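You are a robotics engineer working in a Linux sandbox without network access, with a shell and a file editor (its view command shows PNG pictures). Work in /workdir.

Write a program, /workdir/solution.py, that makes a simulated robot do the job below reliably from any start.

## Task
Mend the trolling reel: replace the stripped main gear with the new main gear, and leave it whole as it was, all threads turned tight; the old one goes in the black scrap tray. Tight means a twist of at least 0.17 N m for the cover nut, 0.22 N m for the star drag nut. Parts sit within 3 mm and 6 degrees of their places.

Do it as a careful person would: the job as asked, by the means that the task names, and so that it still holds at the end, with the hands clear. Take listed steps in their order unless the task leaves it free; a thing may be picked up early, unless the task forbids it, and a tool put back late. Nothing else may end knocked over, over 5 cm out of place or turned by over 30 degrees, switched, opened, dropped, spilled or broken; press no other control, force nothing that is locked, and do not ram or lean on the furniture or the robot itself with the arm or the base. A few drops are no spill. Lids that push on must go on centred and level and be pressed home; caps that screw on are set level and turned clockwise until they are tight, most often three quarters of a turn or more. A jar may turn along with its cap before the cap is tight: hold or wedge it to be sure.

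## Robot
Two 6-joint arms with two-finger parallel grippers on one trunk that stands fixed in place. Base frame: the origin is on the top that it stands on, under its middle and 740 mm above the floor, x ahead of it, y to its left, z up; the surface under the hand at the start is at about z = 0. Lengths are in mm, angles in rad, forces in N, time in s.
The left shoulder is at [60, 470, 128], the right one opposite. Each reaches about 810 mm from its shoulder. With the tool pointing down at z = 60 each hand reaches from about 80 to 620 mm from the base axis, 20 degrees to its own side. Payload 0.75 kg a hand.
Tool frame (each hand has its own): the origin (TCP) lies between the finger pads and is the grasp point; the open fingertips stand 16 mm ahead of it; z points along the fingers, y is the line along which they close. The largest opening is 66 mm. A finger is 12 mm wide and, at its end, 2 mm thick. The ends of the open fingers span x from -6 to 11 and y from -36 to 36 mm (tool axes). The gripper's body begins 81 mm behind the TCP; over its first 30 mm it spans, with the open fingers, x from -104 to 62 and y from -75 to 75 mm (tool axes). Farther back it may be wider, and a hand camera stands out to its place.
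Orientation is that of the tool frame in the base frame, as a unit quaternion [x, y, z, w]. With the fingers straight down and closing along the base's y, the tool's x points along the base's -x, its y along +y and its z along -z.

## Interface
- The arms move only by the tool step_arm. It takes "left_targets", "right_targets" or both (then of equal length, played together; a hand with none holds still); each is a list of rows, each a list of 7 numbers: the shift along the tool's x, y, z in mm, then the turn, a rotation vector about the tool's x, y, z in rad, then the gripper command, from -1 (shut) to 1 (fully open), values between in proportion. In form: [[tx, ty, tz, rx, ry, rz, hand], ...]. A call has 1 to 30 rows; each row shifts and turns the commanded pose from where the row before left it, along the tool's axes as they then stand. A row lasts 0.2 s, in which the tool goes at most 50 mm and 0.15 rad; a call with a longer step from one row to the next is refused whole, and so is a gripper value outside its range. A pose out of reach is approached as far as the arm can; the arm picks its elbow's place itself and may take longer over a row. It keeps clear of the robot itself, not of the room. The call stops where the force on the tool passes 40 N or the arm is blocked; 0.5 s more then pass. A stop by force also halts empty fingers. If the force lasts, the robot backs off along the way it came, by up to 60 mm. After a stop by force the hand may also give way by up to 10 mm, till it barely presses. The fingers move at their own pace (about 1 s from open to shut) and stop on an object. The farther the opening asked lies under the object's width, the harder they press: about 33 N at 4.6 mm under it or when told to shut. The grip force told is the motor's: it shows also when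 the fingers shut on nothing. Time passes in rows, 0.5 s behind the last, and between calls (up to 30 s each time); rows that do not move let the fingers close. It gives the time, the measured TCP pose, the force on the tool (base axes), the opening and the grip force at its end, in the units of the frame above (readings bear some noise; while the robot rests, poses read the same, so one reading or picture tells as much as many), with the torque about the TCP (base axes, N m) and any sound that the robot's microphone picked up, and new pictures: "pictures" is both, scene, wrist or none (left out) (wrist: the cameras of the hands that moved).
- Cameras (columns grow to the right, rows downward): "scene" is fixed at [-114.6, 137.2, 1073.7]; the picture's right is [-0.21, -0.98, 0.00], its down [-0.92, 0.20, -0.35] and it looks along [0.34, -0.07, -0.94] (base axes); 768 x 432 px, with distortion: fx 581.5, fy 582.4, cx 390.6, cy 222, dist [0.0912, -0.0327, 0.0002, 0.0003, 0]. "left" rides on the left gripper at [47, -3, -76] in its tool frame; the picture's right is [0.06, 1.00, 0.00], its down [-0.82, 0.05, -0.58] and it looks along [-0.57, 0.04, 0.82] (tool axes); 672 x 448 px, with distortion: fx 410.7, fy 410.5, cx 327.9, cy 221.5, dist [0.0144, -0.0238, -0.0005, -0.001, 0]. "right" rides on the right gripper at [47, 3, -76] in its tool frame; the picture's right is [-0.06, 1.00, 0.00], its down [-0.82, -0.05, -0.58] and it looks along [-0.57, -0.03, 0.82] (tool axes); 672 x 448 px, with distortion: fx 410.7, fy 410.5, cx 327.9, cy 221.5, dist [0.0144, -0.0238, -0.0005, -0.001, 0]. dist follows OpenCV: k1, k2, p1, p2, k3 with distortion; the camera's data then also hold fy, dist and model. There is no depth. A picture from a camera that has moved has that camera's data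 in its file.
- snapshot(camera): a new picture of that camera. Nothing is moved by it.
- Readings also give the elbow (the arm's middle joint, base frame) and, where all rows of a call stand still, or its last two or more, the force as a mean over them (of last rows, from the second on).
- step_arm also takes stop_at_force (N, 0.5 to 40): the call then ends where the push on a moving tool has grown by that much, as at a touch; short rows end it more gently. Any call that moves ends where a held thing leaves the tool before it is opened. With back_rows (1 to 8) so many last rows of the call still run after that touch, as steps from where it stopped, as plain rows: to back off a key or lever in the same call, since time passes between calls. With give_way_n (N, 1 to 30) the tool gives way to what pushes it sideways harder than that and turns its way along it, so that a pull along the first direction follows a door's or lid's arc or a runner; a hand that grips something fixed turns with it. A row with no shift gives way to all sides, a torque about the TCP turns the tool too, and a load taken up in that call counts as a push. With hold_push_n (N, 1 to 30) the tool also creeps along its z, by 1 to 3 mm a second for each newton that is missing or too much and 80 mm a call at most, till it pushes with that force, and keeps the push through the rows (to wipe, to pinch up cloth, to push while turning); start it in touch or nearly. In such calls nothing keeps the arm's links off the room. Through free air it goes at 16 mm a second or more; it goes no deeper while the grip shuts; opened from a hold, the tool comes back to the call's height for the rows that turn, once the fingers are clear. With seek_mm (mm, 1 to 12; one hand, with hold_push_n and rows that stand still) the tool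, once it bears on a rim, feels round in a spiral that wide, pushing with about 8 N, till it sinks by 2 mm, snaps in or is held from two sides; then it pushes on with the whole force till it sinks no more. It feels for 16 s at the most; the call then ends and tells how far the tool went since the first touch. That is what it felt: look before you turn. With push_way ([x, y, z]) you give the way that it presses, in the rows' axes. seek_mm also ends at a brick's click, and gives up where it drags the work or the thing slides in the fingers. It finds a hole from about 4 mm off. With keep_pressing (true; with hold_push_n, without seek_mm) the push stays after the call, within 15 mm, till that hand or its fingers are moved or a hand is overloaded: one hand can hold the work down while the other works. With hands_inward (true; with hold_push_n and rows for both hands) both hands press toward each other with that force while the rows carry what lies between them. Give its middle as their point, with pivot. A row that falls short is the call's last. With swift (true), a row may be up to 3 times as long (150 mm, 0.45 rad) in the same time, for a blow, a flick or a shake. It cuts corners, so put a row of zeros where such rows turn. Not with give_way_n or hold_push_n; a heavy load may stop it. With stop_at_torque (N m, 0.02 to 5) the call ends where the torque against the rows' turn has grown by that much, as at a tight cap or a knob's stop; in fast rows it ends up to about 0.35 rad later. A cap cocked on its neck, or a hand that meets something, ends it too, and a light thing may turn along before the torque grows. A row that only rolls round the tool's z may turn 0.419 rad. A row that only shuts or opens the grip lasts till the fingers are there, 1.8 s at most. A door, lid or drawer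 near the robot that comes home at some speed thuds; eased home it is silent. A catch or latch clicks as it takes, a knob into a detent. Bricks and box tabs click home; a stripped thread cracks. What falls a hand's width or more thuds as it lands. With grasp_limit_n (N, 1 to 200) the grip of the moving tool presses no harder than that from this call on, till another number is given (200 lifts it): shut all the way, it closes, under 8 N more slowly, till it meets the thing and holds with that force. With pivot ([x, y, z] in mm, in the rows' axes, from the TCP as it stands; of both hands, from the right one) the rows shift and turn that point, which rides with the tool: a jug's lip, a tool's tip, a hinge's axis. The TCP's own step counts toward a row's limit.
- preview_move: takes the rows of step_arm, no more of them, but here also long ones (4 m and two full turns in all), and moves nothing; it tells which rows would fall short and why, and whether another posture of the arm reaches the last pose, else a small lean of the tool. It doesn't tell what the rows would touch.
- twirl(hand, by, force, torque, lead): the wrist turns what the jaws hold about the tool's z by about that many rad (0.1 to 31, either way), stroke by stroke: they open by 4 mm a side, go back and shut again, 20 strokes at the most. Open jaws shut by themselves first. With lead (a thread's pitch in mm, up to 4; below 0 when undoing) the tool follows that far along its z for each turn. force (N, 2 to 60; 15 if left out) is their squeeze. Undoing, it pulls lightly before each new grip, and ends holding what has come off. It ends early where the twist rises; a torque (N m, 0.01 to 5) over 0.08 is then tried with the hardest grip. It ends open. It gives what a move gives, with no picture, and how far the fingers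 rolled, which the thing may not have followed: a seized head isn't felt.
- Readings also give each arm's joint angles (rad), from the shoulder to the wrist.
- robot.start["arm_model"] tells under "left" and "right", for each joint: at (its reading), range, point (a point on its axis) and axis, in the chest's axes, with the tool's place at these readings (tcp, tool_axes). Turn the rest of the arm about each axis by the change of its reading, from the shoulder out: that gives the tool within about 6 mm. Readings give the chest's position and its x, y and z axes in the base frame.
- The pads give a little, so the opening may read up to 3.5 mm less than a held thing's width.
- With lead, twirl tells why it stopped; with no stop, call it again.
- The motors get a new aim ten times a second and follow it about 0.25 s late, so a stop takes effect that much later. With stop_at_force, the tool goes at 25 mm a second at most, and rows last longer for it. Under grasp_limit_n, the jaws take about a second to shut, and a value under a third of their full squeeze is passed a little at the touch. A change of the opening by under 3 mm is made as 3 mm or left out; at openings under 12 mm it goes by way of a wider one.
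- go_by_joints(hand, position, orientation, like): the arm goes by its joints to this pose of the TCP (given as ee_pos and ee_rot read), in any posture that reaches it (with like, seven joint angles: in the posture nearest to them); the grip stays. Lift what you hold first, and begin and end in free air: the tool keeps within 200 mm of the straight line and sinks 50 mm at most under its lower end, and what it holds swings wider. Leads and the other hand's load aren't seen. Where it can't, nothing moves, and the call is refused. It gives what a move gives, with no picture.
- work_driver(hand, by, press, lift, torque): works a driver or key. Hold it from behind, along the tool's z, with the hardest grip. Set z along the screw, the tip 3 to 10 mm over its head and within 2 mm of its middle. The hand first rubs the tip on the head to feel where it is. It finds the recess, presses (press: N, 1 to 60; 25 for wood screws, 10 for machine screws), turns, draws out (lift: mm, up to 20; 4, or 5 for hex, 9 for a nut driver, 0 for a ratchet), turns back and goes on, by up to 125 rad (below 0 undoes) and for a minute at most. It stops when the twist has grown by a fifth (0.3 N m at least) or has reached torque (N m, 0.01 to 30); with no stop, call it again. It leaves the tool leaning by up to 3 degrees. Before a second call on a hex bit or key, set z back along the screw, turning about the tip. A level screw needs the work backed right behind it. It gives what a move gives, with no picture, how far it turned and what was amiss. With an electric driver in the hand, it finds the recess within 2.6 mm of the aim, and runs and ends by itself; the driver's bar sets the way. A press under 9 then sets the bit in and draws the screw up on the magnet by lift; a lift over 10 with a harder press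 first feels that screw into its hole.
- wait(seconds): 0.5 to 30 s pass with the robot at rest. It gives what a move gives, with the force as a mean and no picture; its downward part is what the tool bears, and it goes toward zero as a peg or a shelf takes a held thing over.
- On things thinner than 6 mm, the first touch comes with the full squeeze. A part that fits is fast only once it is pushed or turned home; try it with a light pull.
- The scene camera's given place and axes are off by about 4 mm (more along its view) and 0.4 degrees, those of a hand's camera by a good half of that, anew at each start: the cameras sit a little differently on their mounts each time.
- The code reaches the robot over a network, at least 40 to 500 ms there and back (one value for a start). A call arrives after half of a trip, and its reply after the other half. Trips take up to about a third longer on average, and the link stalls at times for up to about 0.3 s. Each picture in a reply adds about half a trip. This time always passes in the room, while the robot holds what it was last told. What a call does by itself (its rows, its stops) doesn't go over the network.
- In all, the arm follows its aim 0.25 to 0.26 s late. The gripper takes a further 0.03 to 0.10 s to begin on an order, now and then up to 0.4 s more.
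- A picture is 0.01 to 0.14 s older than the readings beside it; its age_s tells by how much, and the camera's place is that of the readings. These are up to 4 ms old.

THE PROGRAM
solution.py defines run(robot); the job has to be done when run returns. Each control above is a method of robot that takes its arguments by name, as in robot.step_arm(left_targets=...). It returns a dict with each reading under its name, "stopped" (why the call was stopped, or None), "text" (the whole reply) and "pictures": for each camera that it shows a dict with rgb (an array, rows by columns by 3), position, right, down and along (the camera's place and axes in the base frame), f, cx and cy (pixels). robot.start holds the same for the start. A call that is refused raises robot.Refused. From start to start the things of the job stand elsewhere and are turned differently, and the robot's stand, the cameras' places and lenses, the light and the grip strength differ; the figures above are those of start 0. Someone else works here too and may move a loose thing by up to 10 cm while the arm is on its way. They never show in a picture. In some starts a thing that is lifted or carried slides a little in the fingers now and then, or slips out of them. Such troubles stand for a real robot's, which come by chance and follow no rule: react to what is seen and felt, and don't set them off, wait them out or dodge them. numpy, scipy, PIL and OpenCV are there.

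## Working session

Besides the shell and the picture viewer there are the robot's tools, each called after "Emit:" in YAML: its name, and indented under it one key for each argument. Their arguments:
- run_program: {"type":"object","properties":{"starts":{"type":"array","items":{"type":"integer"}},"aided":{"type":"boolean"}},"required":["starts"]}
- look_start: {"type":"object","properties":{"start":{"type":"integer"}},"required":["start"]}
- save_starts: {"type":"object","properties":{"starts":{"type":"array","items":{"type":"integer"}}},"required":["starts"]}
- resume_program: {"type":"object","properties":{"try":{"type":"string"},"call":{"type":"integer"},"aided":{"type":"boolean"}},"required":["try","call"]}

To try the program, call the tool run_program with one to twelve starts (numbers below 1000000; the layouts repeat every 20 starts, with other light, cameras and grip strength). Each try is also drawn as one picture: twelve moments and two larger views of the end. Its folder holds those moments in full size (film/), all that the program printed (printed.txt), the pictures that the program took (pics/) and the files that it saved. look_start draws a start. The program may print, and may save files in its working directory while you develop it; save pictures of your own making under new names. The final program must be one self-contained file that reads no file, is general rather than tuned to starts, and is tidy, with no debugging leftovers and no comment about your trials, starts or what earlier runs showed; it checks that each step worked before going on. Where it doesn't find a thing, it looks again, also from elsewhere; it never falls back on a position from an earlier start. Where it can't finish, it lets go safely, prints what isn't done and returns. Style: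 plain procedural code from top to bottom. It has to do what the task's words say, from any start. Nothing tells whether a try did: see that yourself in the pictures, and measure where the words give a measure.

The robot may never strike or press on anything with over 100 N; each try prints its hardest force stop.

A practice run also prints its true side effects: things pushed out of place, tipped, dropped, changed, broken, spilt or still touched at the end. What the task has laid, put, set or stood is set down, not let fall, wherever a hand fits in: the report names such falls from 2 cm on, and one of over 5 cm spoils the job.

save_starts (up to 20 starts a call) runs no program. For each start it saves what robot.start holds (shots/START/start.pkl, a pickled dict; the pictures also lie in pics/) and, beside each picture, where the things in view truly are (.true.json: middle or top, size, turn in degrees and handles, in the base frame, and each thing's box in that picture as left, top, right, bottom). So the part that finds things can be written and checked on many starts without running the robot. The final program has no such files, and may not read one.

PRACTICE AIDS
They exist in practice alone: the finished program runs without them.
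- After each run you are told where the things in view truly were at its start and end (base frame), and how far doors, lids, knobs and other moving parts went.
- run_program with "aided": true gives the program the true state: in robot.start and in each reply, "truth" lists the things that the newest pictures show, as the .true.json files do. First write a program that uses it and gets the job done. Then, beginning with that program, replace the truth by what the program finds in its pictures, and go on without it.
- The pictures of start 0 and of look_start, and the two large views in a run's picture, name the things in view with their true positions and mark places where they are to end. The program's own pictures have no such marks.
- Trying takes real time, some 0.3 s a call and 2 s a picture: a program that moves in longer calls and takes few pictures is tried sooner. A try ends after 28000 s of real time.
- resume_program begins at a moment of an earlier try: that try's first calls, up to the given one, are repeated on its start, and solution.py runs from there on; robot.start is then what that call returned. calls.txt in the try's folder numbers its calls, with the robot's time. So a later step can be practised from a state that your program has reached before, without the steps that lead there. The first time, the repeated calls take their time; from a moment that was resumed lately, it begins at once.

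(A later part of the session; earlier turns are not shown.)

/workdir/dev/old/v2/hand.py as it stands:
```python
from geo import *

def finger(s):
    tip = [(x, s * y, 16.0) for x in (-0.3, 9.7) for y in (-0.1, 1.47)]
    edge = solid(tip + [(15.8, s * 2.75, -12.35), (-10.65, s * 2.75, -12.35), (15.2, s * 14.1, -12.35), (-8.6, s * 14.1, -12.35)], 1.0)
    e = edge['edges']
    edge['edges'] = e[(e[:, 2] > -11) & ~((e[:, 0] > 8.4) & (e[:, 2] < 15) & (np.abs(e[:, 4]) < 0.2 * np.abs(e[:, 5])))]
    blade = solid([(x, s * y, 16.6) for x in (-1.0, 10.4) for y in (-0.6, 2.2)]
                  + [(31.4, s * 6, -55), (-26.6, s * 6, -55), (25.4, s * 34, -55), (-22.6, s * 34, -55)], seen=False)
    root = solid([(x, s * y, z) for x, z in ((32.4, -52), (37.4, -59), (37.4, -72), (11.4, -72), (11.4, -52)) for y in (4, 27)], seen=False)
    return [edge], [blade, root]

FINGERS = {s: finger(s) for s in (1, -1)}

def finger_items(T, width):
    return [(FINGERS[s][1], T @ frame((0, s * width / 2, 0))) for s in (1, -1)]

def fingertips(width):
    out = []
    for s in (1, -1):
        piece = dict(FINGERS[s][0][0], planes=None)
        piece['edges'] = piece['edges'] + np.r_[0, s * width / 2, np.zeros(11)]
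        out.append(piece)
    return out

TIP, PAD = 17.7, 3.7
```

```bash
cd /workdir/dev; ls -la; cat b.sh build.sh; cat harness.py; wc -l *.py
```

```text
total 264
drwxr-xr-x 3 agent agent  4096 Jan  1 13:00 .
drwxr-xr-x 9 agent agent  4096 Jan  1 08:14 ..
-rwxr-xr-x 1 agent agent   175 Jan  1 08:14 b.sh
-rwxr-xr-x 1 agent agent   132 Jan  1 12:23 build.sh
-rw-r--r-- 1 agent agent  2861 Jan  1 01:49 bundle.py
-rw-r--r-- 1 agent agent  1030 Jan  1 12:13 c1.py
-rw-r--r-- 1 agent agent  1206 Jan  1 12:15 c2.py
-rw-r--r-- 1 agent agent  1106 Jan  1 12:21 c3.py
-rw-r--r-- 1 agent agent  2516 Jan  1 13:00 c4.py
-rw-r--r-- 1 agent agent  2379 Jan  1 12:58 c5.py
-rwxr-xr-x 1 agent agent   316 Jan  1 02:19 ck.sh
-rw-r--r-- 1 agent agent 11263 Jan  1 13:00 ctl.py
-rw-r--r-- 1 agent agent  2110 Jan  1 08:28 f1.py
-rw-r--r-- 1 agent agent  1226 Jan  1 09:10 f2.py
-rw-r--r-- 1 agent agent  1017 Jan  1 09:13 f3.py
-rw-r--r-- 1 agent agent  1207 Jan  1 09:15 f4.py
-rw-r--r-- 1 agent agent   454 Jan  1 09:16 f5.py
-rw-r--r-- 1 agent agent  7597 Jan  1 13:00 find.py
-rw-r--r-- 1 agent agent 11335 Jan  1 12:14 geo.py
-rw-r--r-- 1 agent agent  1461 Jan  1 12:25 hand.py
-rw-r--r-- 1 agent agent  2757 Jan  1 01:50 handeye.pkl
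-rw-r--r-- 1 agent agent  2537 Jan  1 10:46 harness.py
-rw-r--r-- 1 agent agent  1826 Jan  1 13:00 kin.py
-rwxr-xr-x 1 agent agent   285 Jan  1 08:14 lg.sh
-rw-r--r-- 1 agent agent  4382 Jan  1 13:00 main.py
-rw-r--r-- 1 agent agent  1046 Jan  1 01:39 mont.py
drwxr-xr-x 3 agent agent  4096 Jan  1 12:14 old
-rw-r--r-- 1 agent agent  5510 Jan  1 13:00 parts.py
-rw-r--r-- 1 agent agent  7756 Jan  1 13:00 plan.py
-rw-r--r-- 1 agent agent 17386 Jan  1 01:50 poses0.pkl
-rw-r--r-- 1 agent agent 18395 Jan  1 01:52 poses1.pkl
-rw-r--r-- 1 agent agent 18395 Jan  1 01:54 poses2.pkl
-rw-r--r-- 1 agent agent  8211 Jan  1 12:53 see.py
-rw-r--r-- 1 agent agent  1879 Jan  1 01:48 util.py
-rw-r--r-- 1 agent agent  1501 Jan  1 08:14 vw.py
-rw-r--r-- 1 agent agent 12986 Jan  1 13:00 work.py
-rw-r--r-- 1 agent agent   989 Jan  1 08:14 y1.py
-rw-r--r-- 1 agent agent  4568 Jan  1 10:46 y2.py
-rw-r--r-- 1 agent agent   996 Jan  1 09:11 y3.py
-rw-r--r-- 1 agent agent  1090 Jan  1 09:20 y4.py
#!/bin/bash
cd /workdir/dev; ./build.sh geo.py kin.py hand.py parts.py ctl.py see.py work.py harness.py $1; [ -n "$2" ] && ./ck.sh $2 $3; python3 -m py_compile ../solution.py
#!/bin/bash
cd /workdir/dev; cat "$@" | grep -v -E '^from (geo|kin|hand|util|ctl|parts|see|work|find|plan) import' > ../solution.py
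import pickle, glob, os, time
np.set_printoptions(precision=2, suppress=True, linewidth=200)
DEV = dict(calls=0, shots=0, reply=None, job=None, truths={})
def dbg(*a):
    with open('log.txt', 'a') as f: print(f"[{DEV['calls']}]", *a, file=f)
def keep(cam, job, arm, tag='', show=()):
    c = {k: v for k, v in cam.items() if k not in ('edge', 'hand', 'rgb') and isinstance(k, str)}
    c['png'] = cv2.imencode('.png', cam['rgb'])[1]; c['show'] = list(show)
    pickle.dump(dict(cam=c, reel=arm.get('reel'), on=dict(job.get('on', {}), body=np.eye(4)), lying=dict(job.get('lying', {})), width=arm['width'], mount=arm['mount'], side=arm['side'], tag=tag, held=arm['held'], hold=arm.get('hold'),
                     truth=DEV['reply'].get('truth')), open(f"cam_{DEV['calls']:03d}.pkl", 'wb'))
def truth(name):
    return DEV['truths'].get(name)
def tr(name):
    t = truth(name); return t and (t['centre'], t['yaw'], t['tilt'])
class Counting:
    def __init__(s, robot): s._r = robot; s.start = robot.start; s.Refused = robot.Refused; s._see(robot.start)
    def _see(s, r):
        DEV['reply'] = r
        for t in r.get('truth') or ():
            if 'centre' in t: DEV['truths'][t['name']] = t
    def __getattr__(s, n):
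        def f(**k):
            r = getattr(s._r, n)(**k); DEV['calls'] += 1; s._see(r)
            for l in r['text'].split('\n'):
                if 'heard' in l: dbg('HEARD', l[:200])
            return r
        return f
def checkpoint(job, name):
    pickle.dump((job, DEV['calls'], DEV.get('truths')), open(f"ck_{DEV['calls']:04d}.pkl", 'wb')); dbg('== checkpoint', name, 'call', DEV['calls'], 'cpu', round(time.process_time()))
def resumed(robot):
    if robot.start['clock'] > 0:
        import base64, zlib
        job, DEV['calls'], DEV['truths'] = pickle.loads(zlib.decompress(base64.b64decode(SAVED))); DEV['job'] = job; return job
def state(tag, arm):
    T = true_pose(arm); job = DEV['job']
    if 'reel' in arm and np.linalg.norm(T[:2, 3] - arm['reel'][:2, 3]) < 80: T = inv(arm['reel']) @ T
    extra = [l[:300] for l in arm['text'].split('\n') if not l.startswith(('left_', 'right_', 'chest', 'clock', 'truth', 'right joints', 'left joints'))]
    dbg(tag, 'pad', apply(T, (PAD, 0, TIP)).round(1), 'z', (T[:2, 2] * 57.3).round(1), 'lag', (gap(arm['read'], arm['aim']) * (1, 1, 1, 57, 57, 57)).round(1), 'w', arm['width'], 'F', arm['force'], arm['torque'], 'roll', round(arm['q'][5], 2), *extra)
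def shot(robot, job, arm, tag=''):
    cam = look(robot, arm); keep(cam, job, arm, tag); return cam
    45 bundle.py
    17 c1.py
    17 c2.py
    17 c3.py
    35 c4.py
    39 c5.py
   269 ctl.py
    21 f1.py
    15 f2.py
    17 f3.py
    22 f4.py
     8 f5.py
   159 find.py
   273 geo.py
    35 hand.py
    40 harness.py
    45 kin.py
   114 main.py
    17 mont.py
    84 parts.py
   159 plan.py
   158 see.py
    36 util.py
    24 vw.py
   305 work.py
    14 y1.py
    59 y2.py
    13 y3.py
    15 y4.py
  2072 total
```

```bash
cd /workdir/dev; cat geo.py kin.py hand.py parts.py
```

```text
from itertools import product

import cv2
import numpy as np
from scipy.spatial import ConvexHull
from scipy.spatial.transform import Rotation as Rot


def frame(p=(0, 0, 0), yaw=0.0):
    T = np.eye(4)
    T[:2, :2] = [[np.cos(yaw), -np.sin(yaw)], [np.sin(yaw), np.cos(yaw)]]
    T[:3, 3] = p
    return T


def twist(v):
    T = np.eye(4)
    T[:3, :3] = Rot.from_rotvec(v[3:]).as_matrix()
    T[:3, 3] = v[:3]
    return T


def untwist(T):
    return np.r_[T[:3, 3], Rot.from_matrix(T[:3, :3]).as_rotvec()]


inv = np.linalg.inv


def yaw_of(T):
    return np.arctan2(T[1, 0], T[0, 0])


def apply(T, p):
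    return np.asarray(p, float) @ T[:3, :3].T + T[:3, 3]


def ring(r, z, x=0.0, y=0.0, n=48):
    a = np.arange(n) * 2 * np.pi / n
    return np.c_[x + r * np.cos(a), y + r * np.sin(a), np.full(n, float(z))]


def solid(points, spacing=1.5, seen=True):
    points = np.asarray(points, float)
    hull = ConvexHull(points)
    eq = hull.equations
    rows = []
    for f, corners in enumerate(hull.simplices):
        for k, g in enumerate(hull.neighbors[f]):
            if seen and g > f and eq[f, :3] @ eq[g, :3] < 0.99999:
                a, b = points[np.delete(corners, k)]
                length = np.linalg.norm(b - a)
                n = max(1, round(length / spacing))
                for s in (np.arange(n) + 0.5) / n:
                    rows.append(np.r_[a + s * (b - a), (b - a) / n, eq[f, :3], eq[g, :3], eq[f, :3] @ eq[g, :3] < 0.8])
    middle = (points.max(0) + points.min(0)) / 2
    return dict(points=points[hull.vertices], planes=np.unique(eq.round(6), axis=0), edges=np.reshape(rows, (-1, 13)),
                middle=middle, radius=np.linalg.norm(points - middle, axis=1).max())


def lathe(profile, x=0.0, y=0.0, **options):
    return solid(np.vstack([ring(r, z, x, y) for r, z in profile]), **options)


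def prism(outline, z0, z1, **options):
    return solid([(x, y, z) for x, y in outline for z in (z0, z1)], **options)


def box(x0, x1, y0, y1, z0, z1, **options):
    return prism([(x0, y0), (x1, y0), (x1, y1), (x0, y1)], z0, z1, **options)


def mark(r, z, x=0.0, y=0.0, up=1):
    p = ring(r, z, x, y, 32)
    step = (np.roll(p, -1, 0) - np.roll(p, 1, 0)) / 2
    return dict(points=p, planes=None, edges=np.c_[p, step, np.tile([0, 0, up, 0, 0, up, 1], (32, 1))])


def placed(solids, T):
    out = []
    for s in solids:
        e, R = s['edges'], T[:3, :3]
        s = dict(s, points=apply(T, s['points']), edges=np.c_[apply(T, e[:, :3]), e[:, 3:6] @ R.T, e[:, 6:9] @ R.T, e[:, 9:12] @ R.T, e[:, 12]])
        if s['planes'] is not None:
            normals = s['planes'][:, :3] @ R.T
            s.update(planes=np.c_[normals, s['planes'][:, 3] - normals @ T[:3, 3]], middle=apply(T, s['middle']))
        out.append(s)
    return out


def bounds(solids, T):
    p = apply(T, np.vstack([s['points'] for s in solids]))
    return p.min(0), p.max(0)


def collide(these, those, margin):
    """Whether any solids of two lists of (solids, pose) come closer than margin."""
    def apart(a, b, T):
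        return (apply(T, a['points']) @ b['planes'][:, :3].T + b['planes'][:, 3]).min(0).max() > margin

    for (A, P), (B, Q) in product(these, those):
        T = inv(Q) @ P
        for a, b in product(A, B):
            if a['planes'] is not None and b['planes'] is not None:
                near = np.linalg.norm(apply(T, a['middle']) - b['middle']) < a['radius'] + b['radius'] + margin
                if near and not apart(a, b, T) and not apart(b, a, inv(T)):
                    return True
    return False


def project(cam, p):
    z = np.maximum(p[:, 2], 1.0)
    x, y = p[:, 0] / z, p[:, 1] / z
    k1, k2, p1, p2, k3 = cam['dist']
    r2 = np.minimum(x * x + y * y, 1.3)
    s = 1 + r2 * (k1 + r2 * (k2 + r2 * k3))
    return np.c_[cam['f'] * (x * s + 2 * p1 * x * y + p2 * (r2 + 2 * x * x)) + cam['cx'],
                 cam['fy'] * (y * s + p1 * (r2 + 2 * y * y) + 2 * p2 * x * y) + cam['cy']]


def rays(cam, uv):
    K = np.array([[cam['f'], 0, cam['cx']], [0, cam['fy'], cam['cy']], [0, 0, 1]])
    xy = cv2.undistortPoints(np.reshape(uv, (-1, 1, 2)).astype(float), K, np.asarray(cam['dist'], float))[:, 0]
    return np.c_[xy, np.ones(len(xy))]


def camera_pose(pic):
    T = np.eye(4)
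    T[:3, :3] = Rot.from_matrix(np.c_[pic['right'], pic['down'], pic['along']]).as_matrix()
    T[:3, 3] = pic['position']
    return T


def depth_along(items, d, shrink=0.0):
    """items: (solids, pose in the camera's frame). Least multiple of each ray d at which it meets a solid."""
    best = np.full(len(d), np.inf)
    for solids, T in items:
        eye, way = inv(T)[:3, 3], d @ T[:3, :3]
        unit = way / np.linalg.norm(way, axis=1, keepdims=True)
        for s in solids:
            if s['planes'] is None:
                continue
            off = s['middle'] - eye
            near = np.flatnonzero(off @ off - np.maximum(unit @ off, 0) ** 2 < s['radius'] ** 2)
            gap = -(s['planes'][:, :3] @ eye + s['planes'][:, 3]) - shrink
            rate = way[near] @ s['planes'][:, :3].T
            t = gap / np.where(np.abs(rate) < 1e-9, 1e-9, rate)
            enter = np.where(rate < -1e-9, t, 0).max(1, initial=0)
            leave = np.where(rate >= -1e-9, t, np.inf).min(1, initial=np.inf)
            best[near] = np.minimum(best[near], np.where(enter < leave, enter, np.inf))
    return best


def visible_edges(cam, solids, T, others=(), margin=3):
    """Points and steps (own frame) of the edges of solids at T that the camera sees."""
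    e = np.vstack([s['edges'] for s in solids])
    view = inv(T)[:3, 3] - e[:, :3]
    a, b = (view * e[:, 6:9]).sum(1) > 0, (view * e[:, 9:12]).sum(1) > 0
    e = e[(a != b) | (a & (e[:, 12] > 0))]
    p = apply(T, e[:, :3])
    uv = project(cam, p)
    H, W = cam['rgb'].shape[:2]
    keep = (p[:, 2] > 20) & (uv > margin).all(1) & (uv < (W - 1 - margin, H - 1 - margin)).all(1)
    e, p = e[keep], p[keep]
    keep = depth_along([(solids, T), *others], p, 0.12) > 1
    return e[keep, :3], e[keep, 3:6]


def edge_image(cam):
    if 'edge' not in cam:
        cam['edge'] = cv2.GaussianBlur(np.log(cam['rgb'].astype(np.float32) + 25), (0, 0), 0.7)
    return cam['edge']


def edge_peaks(cam, uv, normal, reach):
    """Offsets along each normal at which the picture has an edge running the same way, and their strengths (0 to 1)."""
    s = np.arange(-reach - 2, reach + 3, dtype=np.float32)
    along = normal[:, ::-1] * (1, -1)
    grid = (uv[:, None, None] + s[None, None, :, None] * normal[:, None, None]
            + np.array([-1.5, 0, 1.5])[None, :, None, None] * along[:, None, None]).astype(np.float32)
    values = cv2.remap(edge_image(cam), grid.reshape(len(uv), -1, 2), None, cv2.INTER_LINEAR,
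                       borderMode=cv2.BORDER_REPLICATE).reshape(len(uv), 3, len(s), 3)
    line = values.mean(1)
    g = np.linalg.norm(line[:, 2:] - line[:, :-2], axis=2) / 2
    cross = np.linalg.norm(values[:, 2, 2:-2] - values[:, 0, 2:-2], axis=2) / 3
    a, b, c = g[:, :-2], g[:, 1:-1], g[:, 2:]
    offset = s[2:-2] + np.clip(0.5 * (a - c) / np.minimum(a - 2 * b + c, -1e-6), -0.5, 0.5)
    strength = ((b >= a) & (b > c)) * b ** 4 / (b ** 4 + 0.035 ** 4) * (0.5 + 0.5 * np.minimum(b / 0.2, 1)) / (1 + (cross / (0.45 * b + 1e-6)) ** 4)
    return offset, strength


def image_normals(cam, p, step):
    uv = project(cam, p)
    t = project(cam, p + step) - uv
    length = np.linalg.norm(t, axis=1) + 1e-9
    return uv, t[:, ::-1] * (-1, 1) / length[:, None], np.minimum(length / 5, 1)


def edge_misses(cam, p, step, sigma):
    """For edge points p (camera frame): normals, the way to the picture's edge in px, and weights."""
    uv, normal, share = image_normals(cam, p, step)
    offset, strength = edge_peaks(cam, uv, normal, int(2.5 * sigma) + 2)
    w = strength * np.exp(-0.5 * (offset / sigma) ** 2)
    total = w.sum(1) + 1e-9
    return uv, normal, (w * offset).sum(1) / total, share * total / (total + 0.15), share


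def edge_maps(cam, spread):
    """For 12 directions, how well each pixel lies on an edge with that normal, beyond the clutter round it."""
    if ('maps', spread) not in cam:
        gx, gy = (cv2.Sobel(edge_image(cam), cv2.CV_32F, dx, 1 - dx) / 8 for dx in (1, 0))
        xx, xy, yy = (gx * gx).sum(2), (gx * gy).sum(2), (gy * gy).sum(2)
        strength, angle = (xx + yy) / (xx + yy + 0.035 ** 2), np.arctan2(2 * xy, xx - yy)
        disk = cv2.getStructuringElement(cv2.MORPH_ELLIPSE, (2 * spread - 1, 2 * spread - 1))
        maps = []
        for k in range(12):
            m = cv2.dilate((strength * np.maximum(np.cos(angle - k * np.pi / 6), 0) ** 3).astype(np.float32), disk)
            maps.append(np.pad(cv2.GaussianBlur(m, (0, 0), 0.5 * spread) - 0.6 * cv2.GaussianBlur(m, (0, 0), 6 + 2 * spread), 1))
        cam['maps', spread] = np.array(maps)
    return cam['maps', spread]


def tint_map(cam, tint):
    """Where the picture lies between the two (hue, saturation, value) triples of tint."""
    if tint not in cam:
        hsv = cv2.cvtColor(cv2.GaussianBlur(cam['rgb'].astype(np.float32) / 255, (0, 0), 0.8), cv2.COLOR_RGB2HSV)
        hsv[..., 0] = (hsv[..., 0] + 60) % 360 - 60
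        cam[tint] = np.pad(cv2.inRange(hsv, *tint) > 0, 1)
    return cam[tint]


def scan(cam, solids, T, shifts, spread, others=(), tint=None):
    """How well the edges and the colour of solids match the picture at T (camera frame) after each of the shifts."""
    def pixels(p):
        uv = project(cam, (shifts[:, None] + p).reshape(-1, 3)).reshape(len(shifts), -1, 2)
        uv = np.clip(uv + 1.5, 0, np.add(cam['rgb'].shape[1::-1], 1)).astype(int)
        return uv[..., 1], uv[..., 0]

    own, step = visible_edges(cam, solids, T, others, -200)
    if len(own) < 8:
        return np.zeros(len(shifts))
    pick = np.linspace(0, len(own) - 1, min(120, len(own))).astype(int)
    p = apply(T, own[pick])
    _, normal, share = image_normals(cam, p, step[pick] @ T[:3, :3].T)
    kind = np.round(np.arctan2(normal[:, 1], normal[:, 0]) * 12 / np.pi).astype(int) % 12
    score = edge_maps(cam, spread)[(kind, *pixels(p))] @ share / share.sum()
    return score * tint_map(cam, tint)[pixels(0.65 * p[::5] + 0.35 * p.mean(0))].mean(1) if tint else score


def pixel_jacobian(cam, p, normal):
    """Change of the picture's position along the normal for a shift of p (camera frame)."""
    n = normal * (cam['f'], cam['fy']) / p[:, 2:]
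    return np.c_[n, -(n * p[:, :2]).sum(1) / p[:, 2]]


def fit_pose(cam, solids, T, sigmas, spread, others=(), prior=None):
    """Pose of solids in the camera's frame, from T on. spread: how far it may be off (own axes, mm and rad)."""
    prior = T if prior is None else prior
    stiff = np.diag(1 / np.square(spread))
    H = stiff
    for k, sigma in enumerate(sigmas):
        if k % 3 == 0:
            own, step = visible_edges(cam, solids, T, others)
            if len(own) < 5:
                return T, 0.0, H
        p = apply(T, own)
        _, normal, miss, w, share = edge_misses(cam, p, step @ T[:3, :3].T, sigma)
        g = pixel_jacobian(cam, p, normal) @ T[:3, :3]
        J = np.c_[g, np.cross(own, g)]
        Jw = J.T * (w / max(1.5, sigma) ** 2)
        H = Jw @ J + stiff
        T = T @ twist(np.linalg.solve(H, Jw @ miss - stiff @ untwist(inv(prior) @ T)))
    return T, w.sum() / share.sum(), H
from geo import *


# ---------------------------------------------------------------- the arms' kinematics

JOINTS = [0, 1, 3, 4, 5, 6]  # of the seven readings, those that are real joints


def chain_of(start, side):
    m = start['arm_model'][side]
    chest = np.eye(4)
    chest[:3, :3], chest[:3, 3] = np.transpose(start['chest axes']), start['chest position']
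    tool = np.eye(4)
    tool[:3, :3], tool[:3, 3] = Rot.from_matrix(np.transpose(m['tool_axes'])).as_matrix(), m['tcp']
    axes = np.array(m['axis'])[JOINTS] @ chest[:3, :3].T
    return dict(at=np.array(m['at'])[JOINTS], range=np.array(m['range'])[JOINTS], tool=chest @ tool,
                points=apply(chest, np.array(m['point'])[JOINTS]), axes=axes / np.linalg.norm(axes, axis=1, keepdims=True))


def forward(chain, q):
    """The tool's pose at the joint angles q, and its Jacobian (shift of the TCP, turn) in the base frame."""
    T, points, axes = np.eye(4), [], []
    for point, axis, R in zip(chain['points'], chain['axes'], Rot.from_rotvec(chain['axes'] * (q - chain['at'])[:, None]).as_matrix()):
        points.append(apply(T, point))
        axes.append(T[:3, :3] @ axis)
        step = np.eye(4)
        step[:3, :3], step[:3, 3] = R, point - R @ point
        T = T @ step
    T = T @ chain['tool']
    return T, np.c_[np.cross(axes, T[:3, 3] - np.array(points)), axes].T


def gap(A, B):
    """Shift and turn, in the base frame, that take pose A to pose B."""
    return np.r_[B[:3, 3] - A[:3, 3], Rot.from_matrix(B[:3, :3] @ A[:3, :3].T).as_rotvec()]


def inverse(chain, T, q):
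    for _ in range(40):
        now, J = forward(chain, q)
        step = np.linalg.lstsq(J, gap(now, T), rcond=None)[0]
        q = q + step * min(1, 0.4 / (np.abs(step).max() + 1e-12))
        if np.abs(step).max() < 1e-6:
            break
    return q
from geo import *


# ---------------------------------------------------------------- the hand

OPEN = 66.0
TIP, PAD = 17.7, 3.7  # the middle of the fingertips lies at x = PAD, z = TIP in the tool's frame


def fingertip(s):
    """The edges of a finger's end that the hand's camera sees. s: 1 or -1, the finger's side."""
    piece = solid([(x, s * y, 16.0) for x in (-0.3, 9.7) for y in (-0.1, 1.47)]
                  + [(x, s * y, -12.35) for x, y in ((15.8, 2.75), (-10.65, 2.75), (15.2, 14.1), (-8.6, 14.1))], 1.0)
    e = piece['edges']
    faint = (e[:, 0] > 8.4) & (e[:, 2] < 15) & (np.abs(e[:, 4]) < 0.2 * np.abs(e[:, 5]))
    return dict(piece, planes=None, edges=e[(e[:, 2] > -11) & ~faint])


def finger(s):
    blade = solid([(x, s * y, 16.6) for x in (-1.0, 10.4) for y in (-0.6, 2.2)]
                  + [(x, s * y, -55) for x, y in ((31.4, 6), (-26.6, 6), (25.4, 34), (-22.6, 34))], seen=False)
    root = solid([(x, s * y, z) for x, z in ((32.4, -52), (37.4, -59), (37.4, -72), (11.4, -72), (11.4, -52)) for y in (4, 27)], seen=False)
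    return [blade, root]


FINGERS = {s: finger(s) for s in (1, -1)}
HOUSING = [box(-108, 66, -79, 79, -245, -77, seen=False), box(30, 66, -25, 25, -81, -66, seen=False)]


def finger_items(T, width):
    return [(FINGERS[s], T @ frame((0, s * width / 2, 0))) for s in (1, -1)]


def fingertips(width):
    return [piece for s in (1, -1) for piece in placed([fingertip(s)], frame((0, s * width / 2, 0)))]
from geo import *


# ---------------------------------------------------------------- the reel and its parts
# The reel's frame stands on the table under the main shaft; the small threaded stub is at x = -40.
# A part's own frame lies on its underside, on the shaft that goes through it.

TURN = 2 * np.pi
PITCH, THREAD = 1.25, 8.0
SHAFT_TOP, STUB_TOP = 192.0, 143.8


def egg(z):
    return np.vstack([ring(52.2, z, -40, n=64), ring(36.2, z, n=64)])


def knob(x):
    return lathe([(8.6, 10), (10, 14.7), (10, 31.9), (7.1, 35.9)], x)


def part(seat, tips, width, opening, spot, across=0.0, period=None, tight=None, pinches=None, spins=np.arange(12) * TURN / 12):
    """seat: its place on the reel. tips: the fingertips' height over its underside when it is held from above.
    width, opening: of the fingers, on it and round it. spot: where it is laid aside. across: the hand's turn against it.
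    period: the turn after which it looks the same. tight: the twist that it needs and the twist to aim at.
    pinches, spins: the (x, z, width) at which, and the turns of the hand with which, it can be taken aslant."""
    return dict(seat=frame(seat), tips=tips, width=width, opening=opening, spot=np.array([*spot, 0.0]), across=across, period=period,
                tight=tight, pinches=pinches or [(0, tips + 5.5, width)], spins=spins)


GEAR_PINCHES = [(0, 15, 25.2), (0, 4, 54)]
PARTS = dict(
    cap=part((0, 0, 180), 3.5, 17.6, 34, (240, -550)),
    crank=part((0, 0, 170), 2, 21, 38, (285, -625), period=np.pi, pinches=[(46.5, 24, 19), (-46.5, 24, 19)], spins=(np.pi / 2, -np.pi / 2)),
    star=part((0, 0, 158), 3, 37, 66, (270, -465), period=np.pi / 3, tight=(0.22, 0.40), spins=np.arange(6) * TURN / 6),
    sleeve=part((0, 0, 142), 3.5, 16.4, 34, (290, -550)),
    nut=part((-40, 0, 130), 15.5, 22.6, 33, (340, -550), tight=(0.17, 0.30), pinches=[(0, 20.5, 22.6), (0, 6, 13.8)]),
    cover=part((0, 0, 92), 41, 41, 53, (445, -590), across=-np.pi / 2, period=TURN),
    drum=part((0, 0, 114), 2.5, 36.6, 54, (345, -465)),
    old=part((0, 0, 96), 10.5, 25.2, 42, (420, -480), pinches=GEAR_PINCHES),
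    new=part((0, 0, 96), 10.5, 25.2, 42, (420, -480), pinches=GEAR_PINCHES))
TITLES = dict(reel='reel', tray='scrap tray', cap='crank cap', crank='crank', star='star drag nut', sleeve='spacer sleeve',
              nut='cover nut', cover='side cover', drum='drag drum', old='stripped gear', new='new gear')

STAR_ARM = solid([(x, s * y, z) for x, y in ((0, 5.6), (26.1, 3.3), (28, 0.1)) for s in (1, -1) for z in (1.8, 11.2)])
CRANK_BAR = solid(np.vstack([ring(r, z, x) for z in (0.9, 9.6) for r, x in ((11.2, 0), (7.1, 48.2), (7.1, -48.2))]))
TRAY_WALL = box(66, 70, -67, 67, 0, 30, spacing=3)
GEAR = [lathe([(26.8, 0), (26.8, 8)], seen=False), lathe([(13, 8), (13, 18)]), mark(5.65, 18.05)]
SHAPES = dict(
    reel=[box(-130, 70, -75, 75, 0, 21.1, spacing=3), box(-118, -99, -25.7, 25.7, 21.1, 71.1, spacing=3),
          solid(np.vstack([egg(84.5), egg(92)]), spacing=2), lathe([(51.4, 21.1), (51.4, 31.7)], -40),
          lathe([(42, 31.7), (42, 84.5)], -40, seen=False), lathe([(3, 170), (3, 190), (1.9, 192)]), lathe([(3.95, 92), (3.95, 170)]),
          lathe([(2.9, 108), (2.9, 142.6), (2.1, 143.8)], -40), lathe([(12, 92), (12, 108)], -40, seen=False)],
    old=GEAR, new=GEAR,
    drum=[lathe([(19, 0), (19, 10)]), mark(5.7, 10.05), mark(5.7, -0.05, up=-1)],
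    cover=[solid(np.vstack([egg(0), egg(38)]), spacing=2), lathe([(21, 38), (21, 50)]), mark(4.8, 50.05), mark(4.1, 38.05, -40)],
    nut=[lathe([(7.6, 0), (7.6, 15)]), lathe([(12, 15), (12, 25)]), mark(3.2, 25.05), mark(3.2, -0.05, up=-1)],
    sleeve=[lathe([(9, 0), (9, 16)]), mark(4.85, 16.05), mark(4.85, -0.05, up=-1)],
    star=[s for k in range(6) for s in placed([STAR_ARM], frame(yaw=k * TURN / 6))] + [lathe([(12, 0), (12, 12)]), mark(4.1, 12.05)],
    crank=[knob(46.5), knob(-46.5), CRANK_BAR, mark(4.3, 9.65)],
    cap=[lathe([(9.5, 0), (9.5, 14.4), (9.2, 16.5), (2, 18)])],
    tray=[box(-66, 66, -66, 66, 0, 4, spacing=3)] + [s for k in range(4) for s in placed([TRAY_WALL], frame(yaw=k * TURN / 4))])
# From afar a gear's teeth blur into a rim.
FAR_GEAR = [lathe([(27, 0), (27, 8)]), *GEAR[1:], mark(5.65, -0.05, up=-1)]
FAR_SHAPES = dict(SHAPES, old=FAR_GEAR, new=FAR_GEAR)
# The space behind the reel where the leaflet stands, from the middle of the reel's block.
LEAFLET = [solid([(x, y, z) for x, z in ((183, 0), (330, 265), (460, 265), (460, 0)) for y in (-345, 200)], seen=False)]

RED, BLUE = ((-20, .42, .15), (12, 1, 1)), ((205, .6, .15), (235, 1, 1))
GOLD, BROWN = ((36, .45, .15), (58, 1, 1)), ((16, .33, .15), (36, .7, 1))
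GREY, SILVER, DARK = ((-60, 0, 0), (300, .3, 1)), ((-60, 0, .35), (300, .25, 1)), ((-60, 0, 0), (300, .3, .6))
# Each thing's colour, and the ways it can lie: its tilt, and the turn after which it then looks the same, in degrees.
LOOKS = dict(
    reel=(None, {0: 360}), tray=(DARK, {0: 90}), cap=(RED, {0: 0, 90: 360, 180: 0}), crank=(GREY, {0: 180, 93: 360}),
    star=(GOLD, {0: 60}), sleeve=(BLUE, {0: 0, 90: 180}), nut=(SILVER, {0: 0, 82: 360, 180: 0}), cover=(DARK, {0: 360}),
    drum=(RED, {0: 0, 90: 180}), old=(BROWN, {0: 0, 90: 360, 180: 0}), new=(GOLD, {0: 0, 90: 360, 180: 0}))


def reel_shape(job, without=None):
    """The reel with the parts that are on it now."""
    return SHAPES['reel'] + [s for name, T in job['on'].items() if name != without for s in placed(SHAPES[name], T)]


def shaft_top(name):
    return STUB_TOP if name == 'nut' else SHAFT_TOP
```

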